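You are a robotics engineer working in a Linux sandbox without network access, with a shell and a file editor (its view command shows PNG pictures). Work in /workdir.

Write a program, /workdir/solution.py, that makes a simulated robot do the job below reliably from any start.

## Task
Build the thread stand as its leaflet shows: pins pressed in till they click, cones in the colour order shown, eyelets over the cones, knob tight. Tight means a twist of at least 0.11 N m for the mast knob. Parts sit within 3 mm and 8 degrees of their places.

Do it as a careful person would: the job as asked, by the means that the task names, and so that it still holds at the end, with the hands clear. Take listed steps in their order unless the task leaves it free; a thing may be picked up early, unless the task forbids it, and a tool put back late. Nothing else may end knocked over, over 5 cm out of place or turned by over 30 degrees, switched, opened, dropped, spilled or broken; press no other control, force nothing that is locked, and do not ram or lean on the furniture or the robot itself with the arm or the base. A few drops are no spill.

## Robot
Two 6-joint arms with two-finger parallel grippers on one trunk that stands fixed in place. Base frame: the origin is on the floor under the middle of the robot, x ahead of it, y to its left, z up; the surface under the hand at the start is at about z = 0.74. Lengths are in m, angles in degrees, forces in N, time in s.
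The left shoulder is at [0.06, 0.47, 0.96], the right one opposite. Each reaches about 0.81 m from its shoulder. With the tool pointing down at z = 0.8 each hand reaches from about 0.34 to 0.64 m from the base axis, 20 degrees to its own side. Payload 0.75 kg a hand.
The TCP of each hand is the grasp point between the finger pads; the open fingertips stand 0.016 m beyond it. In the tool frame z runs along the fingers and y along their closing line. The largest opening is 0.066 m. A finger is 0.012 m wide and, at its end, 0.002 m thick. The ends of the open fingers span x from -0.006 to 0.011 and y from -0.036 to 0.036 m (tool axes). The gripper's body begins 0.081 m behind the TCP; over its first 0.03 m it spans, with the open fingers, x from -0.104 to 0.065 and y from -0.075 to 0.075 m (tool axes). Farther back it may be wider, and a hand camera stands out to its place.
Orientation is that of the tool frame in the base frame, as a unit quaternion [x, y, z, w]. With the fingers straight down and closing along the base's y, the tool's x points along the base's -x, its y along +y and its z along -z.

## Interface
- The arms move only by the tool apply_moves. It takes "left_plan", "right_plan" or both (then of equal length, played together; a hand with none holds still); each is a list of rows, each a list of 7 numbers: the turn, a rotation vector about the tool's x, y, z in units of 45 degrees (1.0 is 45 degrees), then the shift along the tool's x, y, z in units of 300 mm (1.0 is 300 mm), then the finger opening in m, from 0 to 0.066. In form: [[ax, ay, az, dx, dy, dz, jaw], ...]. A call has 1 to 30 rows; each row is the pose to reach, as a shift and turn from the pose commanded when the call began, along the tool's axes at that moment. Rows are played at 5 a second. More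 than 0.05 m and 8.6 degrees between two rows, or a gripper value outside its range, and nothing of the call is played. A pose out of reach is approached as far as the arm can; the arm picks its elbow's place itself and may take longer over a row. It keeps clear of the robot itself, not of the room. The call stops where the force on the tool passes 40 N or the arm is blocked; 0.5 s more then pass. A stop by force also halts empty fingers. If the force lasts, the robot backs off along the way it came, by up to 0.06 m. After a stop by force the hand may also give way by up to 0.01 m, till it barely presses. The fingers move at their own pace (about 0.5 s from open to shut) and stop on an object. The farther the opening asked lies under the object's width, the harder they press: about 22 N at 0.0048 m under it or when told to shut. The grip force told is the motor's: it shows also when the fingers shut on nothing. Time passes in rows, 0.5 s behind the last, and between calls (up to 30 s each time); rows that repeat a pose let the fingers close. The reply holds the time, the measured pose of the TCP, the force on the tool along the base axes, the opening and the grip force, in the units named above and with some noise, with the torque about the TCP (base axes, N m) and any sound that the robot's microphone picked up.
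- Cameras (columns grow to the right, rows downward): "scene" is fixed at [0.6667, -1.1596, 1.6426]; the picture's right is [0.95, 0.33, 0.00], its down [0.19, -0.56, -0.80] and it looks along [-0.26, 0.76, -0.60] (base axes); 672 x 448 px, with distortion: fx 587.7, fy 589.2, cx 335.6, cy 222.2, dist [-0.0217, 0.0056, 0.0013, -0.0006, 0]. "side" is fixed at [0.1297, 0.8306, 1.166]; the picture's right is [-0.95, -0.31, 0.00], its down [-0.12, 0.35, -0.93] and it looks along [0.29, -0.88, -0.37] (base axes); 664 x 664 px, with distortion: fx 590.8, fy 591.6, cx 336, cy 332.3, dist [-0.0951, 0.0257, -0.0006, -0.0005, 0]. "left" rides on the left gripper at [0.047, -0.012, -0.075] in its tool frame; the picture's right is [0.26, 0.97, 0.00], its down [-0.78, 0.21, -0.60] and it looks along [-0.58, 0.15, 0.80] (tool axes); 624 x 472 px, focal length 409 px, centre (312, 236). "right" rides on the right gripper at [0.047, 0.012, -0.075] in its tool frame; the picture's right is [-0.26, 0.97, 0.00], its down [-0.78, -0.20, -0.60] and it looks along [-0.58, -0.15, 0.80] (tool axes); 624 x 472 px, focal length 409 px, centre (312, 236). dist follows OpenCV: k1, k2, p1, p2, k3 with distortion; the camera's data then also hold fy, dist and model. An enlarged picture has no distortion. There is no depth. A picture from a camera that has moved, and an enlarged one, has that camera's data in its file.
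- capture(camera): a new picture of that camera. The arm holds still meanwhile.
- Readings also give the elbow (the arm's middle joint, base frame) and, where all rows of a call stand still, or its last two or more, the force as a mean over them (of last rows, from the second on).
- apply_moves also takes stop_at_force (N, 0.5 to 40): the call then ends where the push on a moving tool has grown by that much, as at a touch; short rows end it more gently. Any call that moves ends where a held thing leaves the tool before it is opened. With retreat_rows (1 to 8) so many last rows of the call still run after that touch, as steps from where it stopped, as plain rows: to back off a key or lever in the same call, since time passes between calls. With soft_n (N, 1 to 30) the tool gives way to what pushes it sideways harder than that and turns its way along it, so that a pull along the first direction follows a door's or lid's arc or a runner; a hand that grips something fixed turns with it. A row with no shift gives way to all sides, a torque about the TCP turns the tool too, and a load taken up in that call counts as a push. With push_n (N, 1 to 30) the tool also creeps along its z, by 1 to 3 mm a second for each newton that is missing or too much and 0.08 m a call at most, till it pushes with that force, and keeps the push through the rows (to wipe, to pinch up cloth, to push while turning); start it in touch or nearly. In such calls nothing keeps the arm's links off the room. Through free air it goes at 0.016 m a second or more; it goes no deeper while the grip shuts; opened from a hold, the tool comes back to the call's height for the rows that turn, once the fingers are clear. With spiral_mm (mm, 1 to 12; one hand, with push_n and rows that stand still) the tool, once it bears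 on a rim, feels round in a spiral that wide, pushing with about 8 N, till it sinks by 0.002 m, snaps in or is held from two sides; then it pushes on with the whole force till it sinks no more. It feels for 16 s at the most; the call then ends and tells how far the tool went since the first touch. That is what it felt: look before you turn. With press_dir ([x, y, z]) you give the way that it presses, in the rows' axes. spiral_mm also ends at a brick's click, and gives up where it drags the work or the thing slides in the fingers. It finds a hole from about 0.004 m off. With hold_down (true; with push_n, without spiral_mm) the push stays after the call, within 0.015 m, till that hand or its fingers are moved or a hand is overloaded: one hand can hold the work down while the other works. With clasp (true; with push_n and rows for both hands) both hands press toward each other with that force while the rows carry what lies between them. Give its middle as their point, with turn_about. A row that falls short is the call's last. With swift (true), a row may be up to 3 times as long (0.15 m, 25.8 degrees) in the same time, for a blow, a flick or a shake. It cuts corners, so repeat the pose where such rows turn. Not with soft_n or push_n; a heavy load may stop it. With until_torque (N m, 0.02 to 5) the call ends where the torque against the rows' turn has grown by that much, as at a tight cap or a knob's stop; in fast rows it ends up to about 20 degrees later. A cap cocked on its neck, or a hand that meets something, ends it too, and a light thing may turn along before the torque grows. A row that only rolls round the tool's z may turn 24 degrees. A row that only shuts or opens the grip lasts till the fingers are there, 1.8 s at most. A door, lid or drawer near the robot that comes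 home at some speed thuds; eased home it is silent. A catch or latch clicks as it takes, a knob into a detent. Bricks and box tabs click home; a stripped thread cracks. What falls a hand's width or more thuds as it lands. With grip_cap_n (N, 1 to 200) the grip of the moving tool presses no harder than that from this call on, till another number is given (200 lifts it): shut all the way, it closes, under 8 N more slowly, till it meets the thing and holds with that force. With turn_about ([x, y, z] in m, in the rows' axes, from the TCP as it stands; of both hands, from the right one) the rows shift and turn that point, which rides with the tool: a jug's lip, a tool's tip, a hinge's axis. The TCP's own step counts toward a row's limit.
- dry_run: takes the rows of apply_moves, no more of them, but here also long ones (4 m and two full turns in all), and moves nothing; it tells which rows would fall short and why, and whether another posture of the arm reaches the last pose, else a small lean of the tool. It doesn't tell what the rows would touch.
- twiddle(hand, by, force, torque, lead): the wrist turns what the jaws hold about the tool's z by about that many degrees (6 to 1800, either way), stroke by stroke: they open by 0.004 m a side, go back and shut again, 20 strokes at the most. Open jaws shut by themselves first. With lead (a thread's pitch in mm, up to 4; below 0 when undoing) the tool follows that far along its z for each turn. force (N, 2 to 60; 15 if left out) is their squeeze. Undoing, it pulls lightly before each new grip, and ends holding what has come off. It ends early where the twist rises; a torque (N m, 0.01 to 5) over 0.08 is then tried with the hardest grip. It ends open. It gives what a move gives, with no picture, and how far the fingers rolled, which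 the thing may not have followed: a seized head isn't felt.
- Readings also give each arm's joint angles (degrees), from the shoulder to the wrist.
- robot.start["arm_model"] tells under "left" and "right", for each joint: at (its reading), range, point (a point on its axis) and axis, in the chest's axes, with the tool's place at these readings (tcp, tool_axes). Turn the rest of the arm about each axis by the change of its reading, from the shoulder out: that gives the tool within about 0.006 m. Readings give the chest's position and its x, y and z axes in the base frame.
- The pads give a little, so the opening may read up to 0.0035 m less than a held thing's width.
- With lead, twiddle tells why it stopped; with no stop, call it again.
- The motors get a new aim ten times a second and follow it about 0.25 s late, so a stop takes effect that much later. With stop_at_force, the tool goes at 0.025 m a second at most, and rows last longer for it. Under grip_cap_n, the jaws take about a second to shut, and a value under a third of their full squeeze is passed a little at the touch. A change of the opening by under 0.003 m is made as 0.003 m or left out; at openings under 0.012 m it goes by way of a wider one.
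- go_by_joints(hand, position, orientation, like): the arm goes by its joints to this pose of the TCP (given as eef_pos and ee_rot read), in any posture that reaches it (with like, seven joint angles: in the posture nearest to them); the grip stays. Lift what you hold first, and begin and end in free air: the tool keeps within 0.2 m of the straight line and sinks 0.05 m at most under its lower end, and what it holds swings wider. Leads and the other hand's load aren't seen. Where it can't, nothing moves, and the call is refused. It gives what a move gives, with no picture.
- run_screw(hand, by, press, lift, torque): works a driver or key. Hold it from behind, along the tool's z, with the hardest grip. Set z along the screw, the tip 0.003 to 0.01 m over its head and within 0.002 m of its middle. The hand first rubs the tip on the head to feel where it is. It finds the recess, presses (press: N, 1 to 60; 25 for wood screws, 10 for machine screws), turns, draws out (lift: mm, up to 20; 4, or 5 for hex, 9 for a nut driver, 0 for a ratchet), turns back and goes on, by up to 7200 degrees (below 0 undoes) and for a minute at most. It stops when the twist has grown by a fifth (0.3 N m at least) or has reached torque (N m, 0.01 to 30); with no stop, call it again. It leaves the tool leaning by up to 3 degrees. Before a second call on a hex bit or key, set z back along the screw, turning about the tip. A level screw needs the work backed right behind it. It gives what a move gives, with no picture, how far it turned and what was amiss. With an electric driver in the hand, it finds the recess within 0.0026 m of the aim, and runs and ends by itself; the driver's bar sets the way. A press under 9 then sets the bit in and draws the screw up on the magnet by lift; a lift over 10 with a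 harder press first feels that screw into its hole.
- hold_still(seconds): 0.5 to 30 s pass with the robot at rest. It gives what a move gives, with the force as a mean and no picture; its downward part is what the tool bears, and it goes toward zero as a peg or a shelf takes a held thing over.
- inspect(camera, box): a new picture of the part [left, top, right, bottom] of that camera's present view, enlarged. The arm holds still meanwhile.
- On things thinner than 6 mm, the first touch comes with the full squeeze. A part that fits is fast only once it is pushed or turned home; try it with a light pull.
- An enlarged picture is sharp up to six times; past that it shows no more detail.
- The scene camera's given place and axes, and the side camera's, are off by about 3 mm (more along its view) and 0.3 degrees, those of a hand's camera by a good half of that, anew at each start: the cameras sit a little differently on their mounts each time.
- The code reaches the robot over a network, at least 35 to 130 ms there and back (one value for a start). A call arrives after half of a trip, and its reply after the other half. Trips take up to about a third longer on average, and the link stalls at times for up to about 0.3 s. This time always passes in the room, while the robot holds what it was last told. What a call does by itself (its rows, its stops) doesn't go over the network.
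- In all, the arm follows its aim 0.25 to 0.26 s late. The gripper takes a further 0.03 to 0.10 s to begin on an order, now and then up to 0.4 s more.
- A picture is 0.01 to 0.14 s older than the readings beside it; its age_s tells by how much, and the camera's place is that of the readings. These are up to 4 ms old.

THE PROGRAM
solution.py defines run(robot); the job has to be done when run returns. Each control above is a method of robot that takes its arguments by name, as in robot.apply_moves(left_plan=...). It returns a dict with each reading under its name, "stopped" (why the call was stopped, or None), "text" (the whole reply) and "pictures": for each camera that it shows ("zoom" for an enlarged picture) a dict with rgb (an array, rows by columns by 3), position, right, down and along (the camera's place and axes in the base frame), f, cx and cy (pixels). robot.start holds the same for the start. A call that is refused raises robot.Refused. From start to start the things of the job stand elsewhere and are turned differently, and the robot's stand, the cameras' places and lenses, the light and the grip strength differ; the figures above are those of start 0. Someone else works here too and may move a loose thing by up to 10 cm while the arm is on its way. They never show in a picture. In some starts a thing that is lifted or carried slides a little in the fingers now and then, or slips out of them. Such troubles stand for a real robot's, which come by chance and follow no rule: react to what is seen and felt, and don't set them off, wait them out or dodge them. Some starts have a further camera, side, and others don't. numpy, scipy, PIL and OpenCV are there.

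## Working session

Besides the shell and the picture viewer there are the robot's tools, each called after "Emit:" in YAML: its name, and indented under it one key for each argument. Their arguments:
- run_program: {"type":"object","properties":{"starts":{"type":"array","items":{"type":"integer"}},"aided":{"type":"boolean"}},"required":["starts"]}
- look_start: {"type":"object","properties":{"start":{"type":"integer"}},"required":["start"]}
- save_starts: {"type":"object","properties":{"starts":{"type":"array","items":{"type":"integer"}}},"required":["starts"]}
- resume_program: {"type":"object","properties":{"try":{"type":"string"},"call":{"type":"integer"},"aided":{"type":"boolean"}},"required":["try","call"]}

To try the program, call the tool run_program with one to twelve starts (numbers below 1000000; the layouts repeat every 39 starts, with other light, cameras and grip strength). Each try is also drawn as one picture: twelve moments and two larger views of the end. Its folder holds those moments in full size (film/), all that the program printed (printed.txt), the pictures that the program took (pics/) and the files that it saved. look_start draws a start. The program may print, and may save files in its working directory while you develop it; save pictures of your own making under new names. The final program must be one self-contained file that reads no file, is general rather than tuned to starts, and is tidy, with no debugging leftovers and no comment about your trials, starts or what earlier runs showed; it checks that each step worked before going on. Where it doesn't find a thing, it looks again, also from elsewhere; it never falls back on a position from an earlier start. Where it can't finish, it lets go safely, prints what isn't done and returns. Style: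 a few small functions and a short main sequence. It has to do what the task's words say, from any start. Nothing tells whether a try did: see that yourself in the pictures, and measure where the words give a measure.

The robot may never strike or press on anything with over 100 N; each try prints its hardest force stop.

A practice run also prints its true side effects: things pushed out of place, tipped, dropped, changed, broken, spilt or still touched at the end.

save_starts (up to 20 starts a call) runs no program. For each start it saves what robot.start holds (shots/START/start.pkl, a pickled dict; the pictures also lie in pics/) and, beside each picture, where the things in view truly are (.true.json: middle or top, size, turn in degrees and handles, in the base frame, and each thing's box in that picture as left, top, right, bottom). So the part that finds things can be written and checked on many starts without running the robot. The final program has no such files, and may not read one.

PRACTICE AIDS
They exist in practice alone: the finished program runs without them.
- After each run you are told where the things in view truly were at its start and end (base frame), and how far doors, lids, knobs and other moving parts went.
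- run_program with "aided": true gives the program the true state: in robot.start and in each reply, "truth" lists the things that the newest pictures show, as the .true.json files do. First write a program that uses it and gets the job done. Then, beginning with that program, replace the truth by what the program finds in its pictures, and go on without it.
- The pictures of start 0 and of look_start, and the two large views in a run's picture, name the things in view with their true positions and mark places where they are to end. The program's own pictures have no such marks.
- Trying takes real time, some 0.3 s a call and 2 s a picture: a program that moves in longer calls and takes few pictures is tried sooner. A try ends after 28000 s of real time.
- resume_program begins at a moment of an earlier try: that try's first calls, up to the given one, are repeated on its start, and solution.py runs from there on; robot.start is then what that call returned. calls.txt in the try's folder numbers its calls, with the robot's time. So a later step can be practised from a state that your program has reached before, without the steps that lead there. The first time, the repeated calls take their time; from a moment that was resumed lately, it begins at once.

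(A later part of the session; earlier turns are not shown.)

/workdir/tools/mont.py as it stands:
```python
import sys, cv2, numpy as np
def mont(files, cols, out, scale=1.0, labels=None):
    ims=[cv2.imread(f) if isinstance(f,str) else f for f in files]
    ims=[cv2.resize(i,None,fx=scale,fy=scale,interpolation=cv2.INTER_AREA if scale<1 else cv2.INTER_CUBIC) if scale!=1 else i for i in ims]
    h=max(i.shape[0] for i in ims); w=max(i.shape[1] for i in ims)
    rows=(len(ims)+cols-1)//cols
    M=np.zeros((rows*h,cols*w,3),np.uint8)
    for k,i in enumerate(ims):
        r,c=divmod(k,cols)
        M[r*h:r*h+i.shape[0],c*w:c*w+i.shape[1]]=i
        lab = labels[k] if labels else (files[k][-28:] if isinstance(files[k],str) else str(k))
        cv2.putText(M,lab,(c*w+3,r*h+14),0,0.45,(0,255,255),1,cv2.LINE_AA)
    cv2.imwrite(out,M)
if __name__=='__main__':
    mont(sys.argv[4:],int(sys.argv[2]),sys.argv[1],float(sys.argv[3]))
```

```bash
cd /workdir && cat src/g_grasp.py src/h_handle.py src/dev.py exp/common.py exp/e10.py; cat tools/log.sh; cat build.py
```

```text
# ------------------------------------------------------------------ grasps

def grips(at, tilts, anchor=FINGERTIP, azimuth=0, cost=0):
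    """Tool poses in a part's frame that bring a point of the fingers to a point given in mm, and their costs."""
    return [(pointing(np.array(at) * MM, azimuth * DEG, tilt * DEG) @ shift(-anchor), cost) for tilt in tilts]


def handling(width, force, likeness, *choices):
    """A part's width in mm, the squeeze in N that it gets, the turn in degrees that leaves it the same, and its grips."""
    poses, costs = map(np.array, zip(*sum(choices, [])))
    turns = spin(2, np.arange(0, 360, likeness) * DEG)
    return SimpleNamespace(width=width * MM, force=force, turns=turns, grips=poses, costs=costs)


LOW_TILTS, LIFT = (12, 24, 33, 41, 48), .045
HANDLING = {
    PIN: handling(8, 200, 12, grips((0, 0, 52), (28, 37, 46, 55), FINGER_PAD), grips((0, 0, 64), (62, 70), cost=.5)),
    PAD: handling(58, 4, 8, grips((0, 0, 4.4), LOW_TILTS), grips((-6, 0, 4.4), (41, 50), cost=2)),
    HOLDER: handling(39, 15, 8, grips((0, 0, 22), LOW_TILTS, FINGER_PAD), grips((0, 0, 24), (52, 58), cost=.5)),
    BOBBIN: handling(21, 12, 4, grips((0, 0, 4.4), (*LOW_TILTS, 37))),
    MAST: handling(12, 200, 90, grips((0, 0, 140), (28, 37, 46, 55), FINGER_PAD), grips((0, 0, 110), (62, 70), cost=.5)),
    BAR: handling(18, 200, 360, *(grips((0, y, 4.6), LOW_TILTS, azimuth=azimuth, cost=(y / 45) ** 2)
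                             for y in (0, -24, 24, -66, 66) for azimuth in (90, -90))),
    KNOB: handling(24, 15, 8, grips((0, 0, 6.5), LOW_TILTS)),
    **dict.fromkeys(CONES.values(), handling(45, 15, 12, grips((0, 0, 86), (*LOW_TILTS, 56), FINGER_PAD)))}


class Seat:
    """A place for a part on a parent thing. In mm: where, over what depth they mate and how far above it's let go."""

    def __init__(self, parent, at, depth=0, drop=0, play=3, turned=np.eye(4), clicks=False):
        self.parent, self.local = parent, shift(np.array(at) * MM) @ turned
        self.depth, self.drop, self.play, self.clicks = depth * MM, drop * MM, play * MM, clicks

    def pose(self, height=0.):
        return shift(height * Z) @ self.parent.pose() @ self.local


def opening(thing, spare):
    return min(HANDLING[thing.shape].width + spare, OPEN)


def rate(arm, thing, pose, lift, holds=None, spare=.016, skip=()):
    """What it costs to hold a thing at a pose, by grip and turn; infinite where the arm can't come, lift and leave."""
    ways = HANDLING[thing.shape]
    holds = ways.grips if holds is None else holds
    tools = pose @ ways.turns @ holds[:, None]
    stops = np.stack([shift(k * lift * Z) @ tools for k in (0, .5, 1)] + [tools @ shift(-k * Z) for k in (.025, .05)], 2)
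    q = solve(arm.root(), stops)
    margins = np.minimum(q - LOWEST, HIGHEST - q).min(2)
    costs = np.exp(-np.maximum(margins, 0) / (8 * DEG)).sum(-1) + .25 * q[:, :, 0, 3] ** 2 + .3 * tools[..., 2, 2]
    fine = (margins > 1.5 * DEG).all(-1) & (np.ptp(q, axis=2).max(-1) < 45 * DEG) & (tools[..., 2, 2] < -.2)
    if fine.any():
        gap, radii = gaps(arm, q[fine], opening(thing, spare), skip, loaded=False)
        costs[fine] += .03 * (np.maximum(1 - gap / np.minimum(3 * radii, .018), 0) ** 2).sum((1, 2))
        fine[fine] = (gap > np.minimum(.3 * radii - .5 * MM, 3 * MM)).all((1, 2))
    return np.where(fine, costs + .3, np.inf)


def rate_seat(arm, thing, seat, holds=None):
    return rate(arm, thing, seat.pose(seat.drop), seat.depth - seat.drop + .015, holds, .006, [thing])


def relays(thing):
    """Places where one hand may leave a thing for the next."""
    cell = thing.cell
    if thing.shape is PIN:
        seats = [Seat(cell.base, at - 13 * Z, 13, 2, 1) for at in HOLES]
        return [seat for seat in seats if min(norm(pin.point() - seat.pose()[:3, 3]) for pin in cell.pins) > .02]
    turns = [spin(2, k * np.pi / 4) for k in range(8)]
    rests = {MAST: [turn @ shift([-.11, 0, .006]) @ spin(1, np.pi / 2) for turn in turns], BAR: turns}
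    seats = [Seat(cell.base, (x, y, 0), turned=rest) for rest in rests.get(thing.shape, turns[:1])
             for x in (-100, -140, -180) for y in range(-200, 201, 40)]
    outlines = carry(np.array([seat.pose() for seat in seats]), thing.shape.edges[::7, 0])
    on_table = carry(inv(cell.base.pose()), outlines)[..., 0].min(1) > -.225
    room = np.minimum(cell.vacant(outlines, thing).min(1), .04) * on_table
    merit = room - .05 * np.abs(outlines[..., 1].mean(1)) + cell.random.uniform(0, .004, len(seats))
    return [seats[k] for k in np.argsort(-merit)[:10] if room[k] > .015]


def options(thing, seat, onward=0):
    """Ways to bring a thing to a seat: their cost, the thing, the arm, the grip and the seat."""
    for arm in thing.cell.arms:
        if thing.parent is arm:
            yield rate_seat(arm, thing, seat, inv(thing.local())[None]).min() + onward, thing, arm, None, seat
        elif not arm.other.held:
            costs = rate_seat(arm, thing, seat).min(1) + onward
            if np.isfinite(costs).any():
                costs += rate(arm, thing, thing.pose(), LIFT).min(1) + HANDLING[thing.shape].costs
            yield costs.min(), thing, arm, costs.argmin(), seat


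def plan(things, goal):
    """The best way to bring one of these things to the goal, or to a relay on the way there."""
    ways, cell = [way for thing in things for way in options(thing, goal)], goal.parent.cell
    if min(way[0] for way in ways) > 4:
        last = [rate_seat(arm, things[0], goal).min(1) for arm in cell.arms]
        thing = min(things, key=lambda thing: norm(thing.point() - cell.base.point((-100, 0, 0))))
        for seat in relays(thing):
            onward = min((rate_seat(arm, thing, seat).min(1) + cost).min() for arm, cost in zip(cell.arms, last))
            ways += options(thing, seat, min(onward, 50) + 3)
    cost, *way = min(ways, key=lambda way: way[0])
    if np.isinf(cost):
        raise Trouble(f'no way to bring the {things[0].name} to its place')
    PLAN(cost, *way, goal)  # dev
    return way


# ---------------------------------------------------------------- handling

IN_HAND, ON_TABLE = np.array([2, .3, 2, .7, 3, .7]), np.array([3, 3, .2, .1, .1, 2])


def look(arm, thing, point, half):
    """Measures all that lies round a point, in a whole and an enlarged picture; tells whether a thing showed."""
    near = [other for other in arm.cell.parts if other is not thing and other.parent is not arm.other
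            and other.shape.distance(carry(inv(other.pose()), point[None])) < .09]
    view, shares = arm.snap(), []
    for enlarge in (False, True):
        view = view.enlarged(point, half) if enlarge else view
        for other in near:
            measure(view, other)
        shares.append(measure(view, thing, .4))
    return max(shares) > 0


def watch(arm, thing, point):
    """Brings a free arm to where its camera sees a point across the other camera's line of sight."""
    cell, other, count = arm.cell, arm.other, 600
    turn, tilt, distance, right, down = cell.random.uniform((-1, -.2, .15, -.4, -.4), (1, 1.1, .36, .4, .05), (count, 5)).T
    tools = pointing(0 * Z, heading(point - arm.shoulder) + turn, tilt)
    cameras, rays = tools @ arm.mount(), unit(np.c_[right, down, np.ones(count)])
    tools = shift(point - carry(cameras, (rays * distance[:, None])[:, None])[:, 0]) @ tools
    q = solve(arm.root(), tools)
    fine = reachable(q)
    fine[fine] = clearance(arm, q[fine]) > .04
    eyes, hand = (tools @ arm.mount())[fine, :3, 3], body(other, other.joints(), other.gap, loaded=False)
    marks = point + np.concatenate([around(5) * .008 + Z * z for z in (.001, .012, .024)])
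    own = unit(point - (other.pose() @ other.mount())[:3, 3])
    merits = [in_sight(cell, eye, marks, hand, [thing]).mean() * norm(np.cross(own, unit(point - eye))) ** 2
              * (1 - .5 * unit(point - eye)[2] ** 2) / (.2 + norm(point - eye)) for eye in eyes]
    for k in np.argsort(merits)[:-4:-1]:
        with suppress(Trouble):
            go(arm, tools[fine][k])
            WATCH(arm, merits[k], eyes[k] - point)  # dev
            return True
    return False


def lower(arm, tool, slack):
    """Lowers the tool step by step till it's near a pose; gives how far above that it stops."""
    stalls, height = 0, (arm.pose() - tool)[2, 3]
    while stalls < 3 and height > slack:
        arm.slide(shift(max(height - .012, 0) * Z) @ tool, .1, push=-2.5 * stalls * Z, free=False)
        before, height = height, (arm.pose() - tool)[2, 3]
        stalls = stalls + 1 if height > before - 2 * MM else 0
        SHOW(arm, f'lower {height / MM:.1f}', tool)  # dev
    return height


def pick(arm, thing, grip):
    ways = HANDLING[thing.shape]
    hold = ways.turns[rate(arm, thing, thing.pose(), LIFT, ways.grips[[grip]]).argmin()] @ ways.grips[grip]
    arm.jaw = opening(thing, .016)
    go(arm, thing.pose() @ hold @ shift(-.05 * Z))
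    thing.loosen(ON_TABLE * (1 if thing.pose()[2, 3] < TABLE + .003 else .2))
    if not look(arm, thing, (thing.pose() @ hold)[:3, 3], .03 + ways.width / 2):
        raise Trouble(f'the {thing.name} is not where it was')
    tool = thing.pose() @ hold
    arm.settle(shift(.012 * Z) @ tool, (1.5 * MM, 5 * MM), legs=[(arm.line(shift(.017 * Z) @ tool), .5)])
    if lower(arm, shift(-.5 * MM * Z) @ tool, 1.5 * MM) > 4.5 * MM:
        raise Trouble(f'the fingers do not get round the {thing.name}')
    SEE(thing.cell, 'before grip', tool[:3, 3])  # dev
    arm.grip(0, grip_cap_n=ways.force)
    SHOW(arm, 'gripped')  # dev
    if not .8 * ways.width - 2 * MM < arm.gap < ways.width + 3 * MM:
        raise Trouble(f'the {thing.name} was missed')
    thing.suppose(arm.pose() @ inv(ways.grips[grip]), IN_HAND, arm)
    if not arm.slide(shift(LIFT * Z) @ arm.pose(), .35, free=False):
        raise Trouble(f'the {thing.name} could not be lifted')


def sight(arms, thing, seat, height):
    """Measures a thing against its seat; gives its height over it."""
    half = .018 + HANDLING[thing.shape].width / 2
    if not any([look(arm, thing, seat.pose(height)[:3, 3], half) for arm in arms]):
        raise Trouble(f'the {thing.name} is not where it should be')
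    WHERE(thing, seat)  # dev
    return (thing.pose() - seat.pose())[2, 3]


def enter(arms, thing, seat, tool):
    """Sets a held thing just over its seat and lowers it, and again where it comes to rest on a rim."""
    arm, height = arms[0], seat.depth
    for _ in range(15):
        thing.loosen(IN_HAND)
        sight(arms, thing, seat, height + .006)
        arm.settle(tool(height + 3 * MM), (seat.play, 3.5 * MM), thing.local()[:3, 3])
        SEE(thing.cell, 'over mouth', seat.pose(height)[:3, 3])  # dev
        lower(arm, tool(max(height - 7 * MM, seat.drop)), 2 * MM)
        thing.loosen(IN_HAND)
        if sight(arms, thing, seat, height) < max(height - 3.5 * MM, seat.drop + 3 * MM):
            height = seat.drop + lower(arm, tool(seat.drop), 2 * MM)
            if height < seat.drop + 4 * MM:
                return
        arm.slide(tool(height + .01), .3)
    raise Trouble(f'the {thing.name} does not go in')


def press(arm, tool):
    """Presses down harder and harder; tells whether something clicked."""
    for force in range(8, 44, 4):
        arm.slide(tool, .08, push=-force * Z, free=False)
        SHOW(arm, f'press {force}', tool)  # dev
        if arm.reply.get('heard') or arm.reply['stopped']:
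            break
    clicked = bool(arm.reply.get('heard'))
    arm.slide(shift(2 * MM * Z) @ arm.pose(), .08, free=False)
    return clicked


def put(arm, thing, seat):
    def tool(height):
        return seat.pose(height) @ turn @ inv(thing.local())

    turn = HANDLING[thing.shape].turns[rate_seat(arm, thing, seat, inv(thing.local())[None]).argmin()]
    go(arm, tool(seat.depth + .015))
    arms = [arm, arm.other] if seat.depth and watch(arm.other, thing, seat.pose(seat.depth)[:3, 3]) else [arm]
    enter(arms, thing, seat, tool)
    clicked = seat.clicks and press(arm, tool(0))
    SEE(thing.cell, 'lowered', seat.pose()[:3, 3])  # dev
    arm.grip(opening(thing, .006))
    thing.suppose(seat.pose(), (1, 1, 1.5, .5, .5, 1) if seat.depth else ON_TABLE, seat.parent)
    arm.slide(arm.pose() @ shift(-.05 * Z), .5)
    thing.cell.base.loosen((.7, .7, 0, 0, 0, .2))
    height = sight(arms, thing, seat, min(thing.shape.edges[:, 0, 2].max(), .1) * .7)
    if not (clicked if seat.clicks else height < 3 * MM):
        raise Trouble(f'the {thing.name} is not home')
    if seat.depth:
        thing.suppose(seat.pose(), (seat.play / MM / 4, seat.play / MM / 4, .1, .3, .3, 1), seat.parent)


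def install(things, goal):
    """Brings one of these like things to its seat, by way of a relay if need be."""
    cell, things = goal.parent.cell, [thing for thing in things if not thing.placed]
    for _ in range(4):
        thing, arm, grip, seat = plan(things, goal)
        if thing.parent is not arm:
            pick(arm, thing, grip)
        put(arm, thing, seat)
        park_both(arm.other)
        thing.placed, things = seat is goal, [thing]
        if thing.placed:
            return thing
    raise Trouble(f'the {things[0].name} is not in its place')
# development hooks (never part of the final file)
import pickle, os, time
np.set_printoptions(precision=3, suppress=True, linewidth=170)
_st = dict(n=0, last=None, lag=[], save=True, verbose=True)
def TRACE(view, uv, met, w): _st['last'] = (view, uv, met, w)
def NOTE(thing, share, change, after, least):
    last, _st['last'] = _st['last'], None
    if last is None or change is None:
        if _st['verbose']: print('   fit', thing.name, 'not in view')
        return
    view, uv, met, w = last; _st['n'] += 1
    if _st['verbose']: print(f"   fit {_st['n']} {view.arm.side[0]} {thing.name} share {share:.2f} n {len(uv)} w {norm(w):.1f} d {(change[:3]/MM).round(1)} {(change[3:]/DEG).round(1)} sd {(np.sqrt(np.diag(after))/np.repeat([MM,DEG],3)).round(2)}", '' if share >= least else 'FAIL')
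    if _st['save']:
        im = view.rgb[..., ::-1].copy()
        for p, m in zip(uv, met): cv2.circle(im, (int(p[0]*16), int(p[1]*16)), 14, (0, 255, 0) if m > .5 else (0, 0, 255), -1, cv2.LINE_AA, 4)
        cv2.putText(im, f"{_st['n']} {thing.name} {share:.2f}", (4, 465), 0, .7, (0, 255, 255), 2)
        os.makedirs('fits', exist_ok=True); cv2.imwrite(f"fits/{_st['n']:03d}.jpg", im)
def LAG(arm, wanted, ways, ok): pass
def SHOW(arm, tag='', goal=None):
    r = arm.reply; T = arm.pose()
    print(f"{r['time_s']:.1f} {arm.side[0]} {tag} p {(T[:3,3]/MM).round(1)}", '' if goal is None else f"err {((T-goal)[:3,3]/MM).round(1)} {(untwist(T@inv(goal))[3:]/DEG).round(1)}", 'F', arm.force, 'M', r[arm.side+'_moment'], 'gap', arm.gap, r[arm.side+'_finger_force'], r['stopped'] or '', {k: v for k, v in r.items() if not k.startswith(('left', 'right', 'chest')) and k not in ('text', 'pictures', 'truth', 'time_s', 'stopped')} or '')
def TRUTH(reply, name): return [t for t in reply.get('truth', []) if name in t['name']]
def FIXED(robot, cam, P, half):
    pic = robot.start['pictures'][cam] if cam in robot.start.get('pictures', {}) else robot.capture(camera=cam)['pictures'][cam]
    Q = carry(inv(camera_pose(pic)), np.array([P], float))[0]; u, v = Q[:2]/Q[2]*pic['f']+[pic['cx'], pic['cy']]
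    H, W = pic['rgb'].shape[:2]; k = half*pic['f']/Q[2]
    return robot.inspect(camera=cam, box=[float(x) for x in (max(0, u-k*W/H), max(0, v-k), min(W, u+k*W/H), min(H, v+k))])
import builtins
_log = open('log.txt', 'w') if 'runs' in os.getcwd() else None
def print(*a, **k):
    builtins.print(*a, **k, file=_log, flush=True) if _log else builtins.print(*a, **k)
def SIGHT(kept):
    if _st['verbose']: print('   sightings', [np.round(k, 3).tolist() for k in kept[:7]])
def ADOPT(thing, outcomes):
    if _st.get('adopt', True): print('   adopt', thing.name, [(round(float(o[0]), 2), ((o[1][:2, 3] + o[3][thing.slots][:2]) / MM).round().astype(int).tolist()) for o in outcomes[1:]])
def PLAN(cost, thing, arm, grip, seat, goal):
    _st['plan'] = cost; g = None if grip is None else HANDLING[thing.shape].grips[grip]
    if _st.get('plans', True): print(f"PLAN {thing.name} at {(thing.point()/MM).round()} {arm.side} cost {cost:.1f}", '' if g is None else f"tilt {np.arccos(-g[2,2])/DEG:.0f} off {g[1,3]/MM:.0f}", 'goal' if seat is goal else 'relay', (seat.local[:3,3]/MM).round())
def WATCH(arm, merit, d): print(f'   watch {arm.side} merit {merit:.2f} az {heading(d)/DEG:.0f} el {np.arcsin(unit(d)[2])/DEG:.0f} dist {norm(d):.2f}')
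def WHERE(thing, seat):
    slots = np.union1d(thing.ancestry(), seat.parent.ancestry()); T, _, S = thing.belief.predict(lambda x: inv(seat.parent.pose(x) @ seat.local) @ thing.pose(x), slots)
    R = T[:3, :3]; print('   where', thing.name, (T[:3, 3]/MM).round(1), 'lean', (T[:2, 2]/DEG).round(1), 'yaw', round(heading(T[:3, 0])/DEG, 1), 'sd', (np.sqrt(np.diag(R@S[:3, :3]@R.T))/MM).round(2), 'own', (thing.belief.x[thing.slots]/np.repeat([MM, DEG], 3)).round(1))
def SEE(cell, tag, P):
    if _st.get('see'):
        cam = 'side' if 'side' in _st.get('cams', ()) else 'scene'; r = FIXED(cell.robot, cam, P, .07); _st['n'] += 1
        im = r['pictures']['zoom']['rgb'][..., ::-1].copy(); cv2.putText(im, f"{_st['n']} {tag}", (4, 25), 0, .8, (0, 255, 255), 2); os.makedirs('see', exist_ok=True); cv2.imwrite(f"see/{_st['n']:03d}.jpg", im)
class Counting:
    def __init__(s,robot,n=0): s._r=robot; _st['calls']=n
    def __getattr__(s,k):
        v=getattr(s._r,k)
        if not callable(v) or k=='Refused': return v
        def f(**kw): _st['calls']+=1; return v(**kw)
        return f
class _P(pickle.Pickler):
    def persistent_id(s,o):
        if isinstance(o,type) and o.__name__ in('Cell','Arm','Thing','Belief','View','Shape','Seat'): return ('class',o.__name__)
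        if o is s.robot: return ('robot',)
        if isinstance(o,Shape):
            for k,v in list(globals().items())+list(CONES.items()):
                if v is o: return ('shape',k)
class _U(pickle.Unpickler):
    def persistent_load(s,p): return s.robot if p[0]=='robot' else CONES[p[1]] if p[1] in CONES else globals()[p[1]]
def save_state(c,name):
    with open(name+'.state','wb') as f: p=_P(f); p.robot=c.robot; p.dump((c,_st.get('calls')))
    print('STATE',name,'call',_st.get('calls'))
def load_state(robot,path,take=True):
    u=_U(open('/workdir/runs/'+path+'.state','rb')); u.robot=robot=Counting(robot); c,_st['calls']=u.load()
    if take:
        for a in c.arms: a.take(robot.start)
    return c
def gaze0(arm, P, dist, az, tilt, px=(0,-.3)):
    T = pointing(0*Z, az*DEG, tilt*DEG); C = T@arm.mount()
    return shift(np.array(P)-carry(C, unit(np.array([[*px,1.]]))*dist)[0])@T
def radial(arm,P): return heading(np.array(P)-arm.shoulder)/DEG
def zoom0(arm, P, half):
    Q = carry(inv(arm.pose()@arm.mount()), np.array([P]))[0]; u,v = Q[:2]/Q[2]*408.7+[312,236]; k=min(max(half*408.7/Q[2],40),235)
    u=np.clip(u,k*1.32,624-k*1.32); v=np.clip(v,k,472-k)
    return arm.snap([max(0,u-k*1.32),max(0,v-k),min(624,u+k*1.32),min(472,v+k)])
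def steps(c):
    on={}
    for k in (1,2,0,3): yield f'pin{k}', lambda: install(c.pins,Seat(c.base,(0,ROW[k],3.6),18.4,7,1,clicks=True))
    pin=lambda k: min(c.pins,key=lambda p:norm(p.point()-c.base.point((0,ROW[k],0))))
    for k in (1,2,0,3): yield f'pad{k}', lambda: install(c.pads,Seat(pin(k),(0,0,18.4),85,3,1.5))
    for k in (1,2,0,3): yield f'holder{k}', lambda: install(c.holders,Seat(pin(k),(0,0,26.4),77,3,1))
    yield 'bobbin', lambda: install([c.bobbin],Seat(c.base,PEG,18,10,.5))
    yield 'mast', lambda: install([c.mast],Seat(c.base,SOCKET-18*Z,18,1,.5))
    for k in (1,2,0,3): yield f'cone{k}', lambda: install([c.cones[[0,1,3,2][k]]],Seat(pin(k),(0,0,26.4),77,3,2))
    yield 'bar', lambda: install([c.bar],Seat(c.mast,(0,0,199),25,2,.5))
def go_on(robot,state,last,**st):
    st={**dict(save=True,verbose=True,see=True,adopt=False),**st}
    if state:
        c=load_state(robot,state)
        for p in c.pins:
            if p.placed: p.belief.x[p.slots[2]]=0
    else:
        c=Cell(Counting(robot)); _st.update(save=False,verbose=False,adopt=False); survey(c); save_state(c,'survey')
    _st.update(st); _st.setdefault('cams',list(robot.start['pictures'])); begun=not state or state.endswith('survey')
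    for name,step in steps(c):
        if begun:
            try: step()
            except Trouble as e: print('TROUBLE',name,e); save_state(c,'trouble'); return c
            save_state(c,name)
            if name==last: break
        begun=begun or state.endswith(name)
    return c
def run(robot): go_on(robot,'026_start4/holder2','bar',cams=['side'])
#!/bin/bash
# brief log: drops good fits and the force columns
grep -v "not in view" /workdir/runs/$1/log.txt | awk '!/^   fit/ || /FAIL/' | sed -E 's/ M \[[^]]*\]//; s/ +/ /g; s/ sd \[[^]]*\]//' | cut -c1-${2:-170}
import sys, glob
final = sys.argv[1] == 'final'
text = ''.join(open(f).read() for f in sorted(glob.glob('/workdir/src/?_*.py')))
if final:
    text = ''.join(l for l in text.splitlines(True) if not l.rstrip().endswith('# dev'))
else:
    text += '\n\n' + open('/workdir/src/dev.py').read()
    for f in sys.argv[1:]:
        if f != 'dev': text += '\n\n' + open(f).read()
open('/workdir/solution.py', 'w').write(text)
compile(text, 'solution.py', 'exec'); print(len(text.splitlines()), 'lines')
```

```bash
cd /workdir && tools/log.sh 027_start4 200 | grep -n "STATE\|PLAN" ; tools/log.sh 027_start4 200 | awk '/STATE bobbin/{f=1} f' | head -90; ls runs/027_start4/see | tr '\n' ' '
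```

```text
1:PLAN cone holder at [ 499. -320. 740.] right cost 3.3 tilt 12 off 0 relay [-180. -80. 0.]
12:PLAN cone holder at [310. 5. 739.] left cost 0.2 tilt 12 off 0 goal [ 0. 0. 26.]
44:STATE holder0 call 595
45:PLAN cone holder at [ 357. -364. 740.] right cost 0.4 tilt 24 off 0 goal [ 0. 0. 26.]
68:STATE holder3 call 637
69:PLAN bobbin at [367. 160. 740.] right cost 1.6 tilt 41 off 0 goal [ 60. -129. 22.]
91:STATE bobbin call 675
92:PLAN mast at [ 584. -338. 745.] right cost 5.5 tilt 70 off 0 relay [-180. -310. 6.]
134:PLAN mast at [ 311. -231. 746.] left cost 1.6 tilt 62 off 0 goal [60. 0. 4.]
287:STATE trouble call 1060
STATE bobbin call 675
PLAN mast at [ 584. -338. 745.] right cost 5.5 tilt 70 off 0 relay [-180. -310. 6.]
939.9 r settle p [ 584.8 -351.7 876.1] err [ 1.5 -2.2 -0.8] [-0.1 -0.2 -0.3] F [-5.1 0.7 2.6] gap 0.027 0.1 
941.6 r settle p [ 585. -349.9 878.5] err [ 1.7 -0.4 1.6] [-0. -0.5 0.1] F [-2.3 -0.6 2.1] gap 0.027 0.1 
943.2 r settle p [ 583.2 -348.9 876.5] err [-0.1 0.6 -0.3] [0.2 0.3 0.2] F [-6.7 0.5 1.1] gap 0.027 0.0 
944.6 r lower -0.6 p [ 581.9 -348.6 863.7] err [-1.4 0.8 -0.6] [0.1 0.3 0.1] F [ 0.5 -0.1 2.2] gap 0.027 0.0 
945.9 r gripped p [ 581.9 -348.8 863.4] F [-0.73 0.53 2.09] gap 0.0112 33.0 
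 where mast [-6.3 -0.8 2.5] lean [-2.4 1.7] yaw 1.5 own [-2. -1.2 3. -0.3 -2.3 -1.4]
954.5 r settle p [ 310.3 -104. 764.3] err [0.9 1. 0.4] [ 0.2 -0.1 -0.1] F [-2.6 -4.6 1.4] gap 0.0112 32.8 
955.5 r lower -0.2 p [ 308.9 -105.6 760.7] err [-0.5 -0.6 -0.2] [-0.3 0.1 -0. ] F [0.9 2.1 1.2] gap 0.0112 33.1 
 where mast [-3.7 1.8 -1.7] lean [ 5.9 -1.2] yaw -2.2 own [-3.4 -2.1 10.5 1.6 3.3 0.5]
 where mast [-17.1 3.8 1.3] lean [ 2.7 -1.1] yaw -1.8 own [-3.8 -2. 9.1 2.8 5.7 2.2]
959.8 r settle p [ 309.2 -109.1 771.3] err [-0.6 -1.6 -0.2] [-0.2 0. -0.1] F [0.6 0.2 1. ] gap 0.0111 32.8 
960.9 r lower 1.0 p [ 309.9 -108.3 769.5] err [ 0.1 -0.8 1. ] [ 0.1 -0. -0.2] F [-3.5 -6. 2.3] gap 0.0111 33.1 
 where mast [-4.3 0.2 -0.6] lean [ 1.4 -0.1] yaw -0.8 own [-3.8 -2. 8.4 3.6 7.2 2.5]
 where mast [-8.5 0.1 0.1] lean [-1.1 -0.1] yaw -0.2 own [-3.7 -1.9 7.8 3.8 6.2 2.5]
964.4 r settle p [ 309.3 -108.2 770.7] err [-0.9 -0.2 0.4] [-0. -0. 0.] F [0.5 0.5 0.9] gap 0.0111 33.0 
965.5 r lower 1.3 p [ 309.3 -107.6 768.6] err [-0.9 0.3 1.3] [-0.1 0.1 -0.1] F [-4.2 -4.5 3.9] gap 0.0111 32.9 
 where mast [-3.5 1. 0.3] lean [ 1.2 -0. ] yaw 0.2 own [-3.7 -2. 7.9 3.7 7.4 2.5]
 where mast [-9. -1.1 0.8] lean [-0.8 -0.2] yaw -0.0 own [-3.8 -1.9 7.6 3.8 6.8 2.6]
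969.0 r settle p [ 310.6 -108.2 770.4] err [0.4 0.1 0.2] [ 0.2 0. -0.2] F [1.3 1. 1.2] gap 0.0111 32.6 
970.3 r lower 0.3 p [ 310.4 -108. 767.5] err [0.2 0.3 0.3] [ 0. -0.1 0.1] F [-4.1 -5.6 2.7] gap 0.0111 33.4 
 where mast [-4.9 -0.7 0.2] lean [2.6 0.2] yaw -0.1 own [-3.6 -2.1 8. 3.7 9.4 2.6]
 where mast [-10. 1.3 -1.3] lean [-0.5 0.2] yaw 0.0 own [-3.3 -2.2 7.8 3.7 8.9 2.6]
974.2 r settle p [ 309.8 -109.3 769.5] err [-0.1 -0.8 -1.1] [-0.1 0.1 0.1] F [-0.6 -2.6 0.9] gap 0.0112 32.8 
 where mast [-5.9 0.4 -3.9] lean [3.1 0.6] yaw 0.1 own [-0.5 -0.9 10.4 3.7 11.9 2.2]
 where mast [-9.5 -1.3 0.2] lean [-1.6 0. ] yaw -0.1 own [ 0.4 -1.9 7.7 3.9 10.2 2.1]
978.2 r settle p [ 311.5 -105. 770.5] err [1.3 0.4 0.5] [ 0.2 -0.2 -0. ] F [ 0.4 -0.7 2.6] gap 0.0111 33.1 
979.3 r lower 0.6 p [ 310.6 -105.1 767.6] err [0.4 0.3 0.6] [ 0. -0.2 -0.1] F [ 0.2 -0.5 3.1] gap 0.0111 33.3 
 where mast [-6.6 -0.6 -0. ] lean [3.4 0. ] yaw -0.4 own [ 0.9 -2. 8.2 4.1 13.7 2.1]
 where mast [-8.4 0. -1.5] lean [-0.7 0.2] yaw 0.3 own [ 2.3 -2. 8.1 4.1 12.6 2.1]
983.1 r settle p [ 310.3 -103.7 770. ] err [ 0.1 0.6 -0.5] [ 0.2 -0.2 0.2] F [0.7 0.6 2.6] gap 0.0112 32.4 
984.1 r lower -0.6 p [ 310.2 -104.2 766.9] err [-0. 0.1 -0.6] [-0.1 0. -0.2] F [-4.1 -5.7 1.8] gap 0.0111 33.3 
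 where mast [-7. 0.2 0.3] lean [ 4. -0.2] yaw 0.3 own [ 2.3 -2.3 8.2 3.9 16.6 2.2]
 where mast [-7.8 0.6 0.4] lean [-1. -0.2] yaw -0.1 own [ 2.1 -2.1 8.1 4.1 15.3 2.2]
987.9 r settle p [ 310. -105.9 770.6] err [-0.1 -0.3 -0.4] [ 0.1 -0. -0.1] F [1.3 1.7 3. ] gap 0.0111 32.7 
989.0 r lower 0.6 p [ 310. -105.7 768.6] err [-0.1 -0.1 0.6] [ 0.1 -0.1 0.1] F [-3.3 -3.6 1.5] gap 0.0111 33.0 
 where mast [-6.1 -0.3 -0. ] lean [2.9 0.2] yaw -0.1 own [ 2.2 -2.1 8.2 4. 18.3 2.2]
 where mast [-6.3 -0. -0.1] lean [-1.8 -0.1] yaw 0.3 own [ 2.4 -2.1 7.3 3.9 16.1 2.1]
992.7 r settle p [ 310.8 -104.9 770.1] err [ 0.8 0.8 -0.3] [ 0.2 -0.3 -0. ] F [0.9 1.3 3.3] gap 0.0111 32.9 
993.8 r lower -0.0 p [ 309.7 -105.9 767.3] err [-0.3 -0.2 -0. ] [-0.3 0.1 -0.1] F [-3.2 -4.9 1.8] gap 0.0111 32.8 
 where mast [ 0.4 0.7 -3.5] lean [-0.7 0. ] yaw -0.2 own [ 5.7 -1.5 6.7 4.3 15.2 2.1]
 where mast [-0.1 0.8 -5.7] lean [-0.1 0.6] yaw 0.0 own [-0.8 -5.7 0.1 0.1 0. 0.6]
PLAN mast at [ 311. -231. 746.] left cost 1.6 tilt 62 off 0 goal [60. 0. 4.]
 fit 233 l mast share 0.38 n 40 w 2.3 d [ 0.5 -0.4 0.2] [-0. -0. 0.] FAIL
1009.1 l settle p [ 306.2 -110.3 766.3] err [-2.8 -1.3 -1.9] [-0.1 0.2 -0.1] F [-3.9 6.3 2.6] gap 0.0291 0.0 
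1010.7 l settle p [ 309.2 -108.4 768.3] err [0.1 0.6 0.1] [-0. -0.1 -0.1] F [-4.8 8.3 1.9] gap 0.0291 0.1 
1012.1 l lower 0.9 p [ 310.5 -109.3 756.7] err [ 1.5 -0.4 0.9] [ 0.1 -0.2 0.1] F [-3.7 7.9 2.1] gap 0.0291 0.1 
1013.4 l gripped p [ 310.8 -111. 757.5] F [-2.26 4.83 2.2 ] gap 0.0111 33.5 
 watch right merit 2.00 az -177 el 17 dist 0.24
 fit 244 r cone holder share 0.43 n 12 w 0.1 d [0. 0. 0.] [ 0. -0. -0.] FAIL
 where mast [ 2.1 -3.3 32.8] lean [-0.1 -0.3] yaw -89.1 own [-3.3 0.2 6.3 -0.4 0.1 -0.1]
1034.6 l settle p [547.1 105.6 884.9] err [-1.3 0.5 -1.7] [ 0.1 0.3 -0.1] F [-1.6 0.5 2. ] gap 0.0111 33.5 
1036.4 l settle p [549.3 106. 888.2] err [0.8 0.9 1.6] [-0.1 -0.1 0.4] F [0.5 0.2 0.8] gap 0.0111 32.5 
1038.3 l settle p [548.1 105. 886.2] err [-0.3 -0.1 -0.4] [-0. -0.1 0.2] F [-0.8 -0.2 0.7] gap 0.0111 33.1 
1039.7 l lower 0.6 p [550.1 105.1 877.1] err [ 1.6 -0. 0.6] [ 0. -0.4 0.3] F [-8. 2.3 0.8] gap 0.0111 33.4 
 fit 257 r cone holder share 0.39 n 12 w 0.4 d [0. 0. 0.] [ 0. -0. -0.] FAIL
 where mast [ 0.5 11.5 13.8] lean [ 0.3 -4.5] yaw -90.2 own [-3.9 -0.3 2.9 0.3 4.5 -0.5]
1043.7 l lower 8.1 p [552.3 104.9 871.4] err [3.4 1.9 8.1] [-0.5 0. 0.4] F [-1.8 2.5 6.3] gap 0.0111 33.1 
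1045.0 l lower 8.1 p [552.6 103.6 871.3] err [3.8 0.6 8.1] [-0.7 -0.4 0.5] F [1.9 0.9 6.5] gap 0.0112 33.4 
1046.2 l lower 8.1 p [552. 103.6 871.3] err [3.2 0.6 8.1] [-0.7 -0.5 0.3] F [-3.8 2.6 7.7] gap 0.0111 33.2 
1047.4 l lower 8.1 p [552.1 103.5 871.3] err [3.3 0.5 8.1] [-0.8 -0.4 0.4] F [3.7 0.8 9.9] gap 0.0111 32.6 
 fit 268 r cone holder share 0.29 n 13 w 1.1 d [0. 0.1 0. ] [ 0. -0. -0.1] FAIL
 where mast [-1.4 2.7 15.4] lean [ 0.4 -0.7] yaw -89.9 own [-3.5 -0.3 2. 0.2 4.9 -0.4]
1051.8 l settle p [548.6 102.1 874.2] err [-0.3 0. 0. ] [ 0. -0. -0.1] F [0.1 0.5 0.8] gap 0.0111 33.4 
1053.2 l lower 6.8 p [550.7 101.6 871. ] err [ 1.8 -0.5 6.8] [-0.3 -0.5 0.4] F [-5.6 3.3 2.7] gap 0.0111 33.5 
1054.3 l lower 6.8 p [550.8 101.3 871. ] err [ 1.9 -0.8 6.8] [-0.4 -0.6 0. ] F [-7.9 3.7 4.4] gap 0.0111 33.0 
1055.3 l lower 6.7 p [551.2 101.4 870.9] err [ 2.3 -0.7 6.7] [-0.6 -0.4 0.2] F [2.7 0.1 5.9] gap 0.0111 33.0 
1056.3 l lower 6.9 p [551.7 101.6 871.1] err [ 2.8 -0.5 6.9] [-0.7 -0.4 0.4] F [-0.6 0.8 8.7] gap 0.0111 32.5 
 fit 280 r cone holder share 0.40 n 13 w 1.3 d [0. 0.1 0. ] [ 0. -0. -0.1] FAIL
 where mast [ 3.5 -3.6 9.3] lean [-0.6 1.8] yaw -89.5 own [-3. -0.6 1.6 -0.1 3.8 -0.4]
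 where mast [-0.1 -0.6 19.8] lean [0.1 0.5] yaw -90.1 own [-3.1 -0.5 1.6 0. 3.5 -0.3]
1062.0 l settle p [550.2 101.5 875.9] err [1. 0.3 1.1] [-0. -0. 0.3] F [ 1.9 -0.6 1.8] gap 0.0111 33.0 
1063.9 l settle p [548.4 102.9 871.8] err [-0.8 1.7 -3. ] [ 0.4 0.3 -0.1] F [-5. 1.9 1.2] gap 0.0111 32.9 
1065.8 l settle p [550. 99.6 875.6] err [ 0.8 -1.6 0.8] [-0.3 -0.4 -0.1] F [0.2 0.2 0.3] gap 0.0111 33.1 
1067.6 l settle p [548.9 100.1 876.4] err [-0.3 -1.1 1.6] [ 0. -0.1 -0.3] F [ 0.3 -1.5 1.6] gap 0.0111 32.5 
1069.1 l lower 6.5 p [550.2 101. 871.3] err [ 1. -0.1 6.5] [-0.6 0. 0.3] F [0.4 0.1 6.3] gap 0.0111 32.6 
1070.1 l lower 6.5 p [550.1 100.8 871.3] err [ 0.9 -0.3 6.5] [-0.7 -0.1 0.3] F [-7. 3.5 3.7] gap 0.0111 32.6 
1071.1 l lower 6.5 p [550.2 100.5 871.3] err [ 1. -0.6 6.5] [-0.6 -0.3 0.1] F [-7.5 4.3 6.3] gap 0.0111 33.0 
1072.1 l lower 6.5 p [550.9 100. 871.3] err [ 1.7 -1.1 6.5] [-0.7 -0.1 0.4] F [1.2 0.1 9.9] gap 0.0111 32.8 
 where mast [ 0.7 -1.2 9.4] lean [ 0.4 -0. ] yaw -89.5 own [-3.4 -0.6 1.4 0.1 4.2 -0.8]
 where mast [-1.3 -0.5 13.9] lean [0.5 0.1] yaw -89.9 own [-3.3 -0.4 1.1 0. 3.8 -0.6]
1077.5 l settle p [550.6 101.5 875.3] err [1.4 0.7 1. ] [-0.1 -0.3 -0.1] F [-1.3 1. 1.3] gap 0.0111 33.2 
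1079.4 l settle p [548.9 101. 875.1] err [-0.3 0.2 0.8] [0.1 0.1 0.3] F [-1.8 0.9 1.5] gap 0.0111 33.0 
1081.2 l settle p [548.8 100.8 875.6] err [-0.4 -0. 1.3] [ 0.1 0.1 -0. ] F [-0.6 -0.7 1. ] gap 0.0111 33.0 
1083.0 l settle p [549.1 99.7 874.8] err [-0.2 -1.2 0.5] [-0.1 -0.2 0.1] F [ 1. -0.3 1.6] gap 0.0111 33.0 
1084.5 l lower 7.0 p [550.3 100.4 871.3] err [ 1. -0.5 7. ] [-0.5 0.1 0.1] F [-8.3 4.4 5.4] gap 0.0111 32.8 
1085.5 l lower 6.9 p [550.7 99.9 871.2] err [ 1.5 -1. 6.9] [-1. 0.1 0.4] F [4.5 1.1 6.1] gap 0.0111 32.7 
1086.5 l lower 6.9 p [550.7 100. 871.2] err [ 1.5 -0.9 6.9] [-0.9 0.1 0.5] F [-1.5 1.3 7.2] gap 0.0111 32.8 
1087.5 l lower 6.9 p [550.7 99.9 871.2] err [ 1.5 -1. 6.9] [-0.9 0.1 0.5] F [-3.1 0.9 7.9] gap 0.0111 32.7 
005.jpg 008.jpg 011.jpg 016.jpg 032.jpg 051.jpg 075.jpg 090.jpg 109.jpg 135.jpg 152.jpg 165.jpg 183.jpg 186.jpg 191.jpg 196.jpg 201.jpg 206.jpg 211.jpg 216.jpg 221.jpg 226.jpg 229.jpg 234.jpg 245.jpg 269.jpg 291.jpg 312.jpg 334.jpg 356.jpg 377.jpg 398.jpg 419.jpg 440.jpg 461.jpg 482.jpg 503.jpg 524.jpg 545.jpg 
```

```bash
cd /workdir && python tools/mont.py view/a.png 4 0.55 runs/027_start4/see/{183,186,229,234,245,269,291,312,334,440,524,545}.jpg; python tools/mont.py view/b.png 4 0.6 runs/027_start4/fits/{24[0-4],25[0-7],26[5-7]}.jpg
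```

```text
(no output)
```

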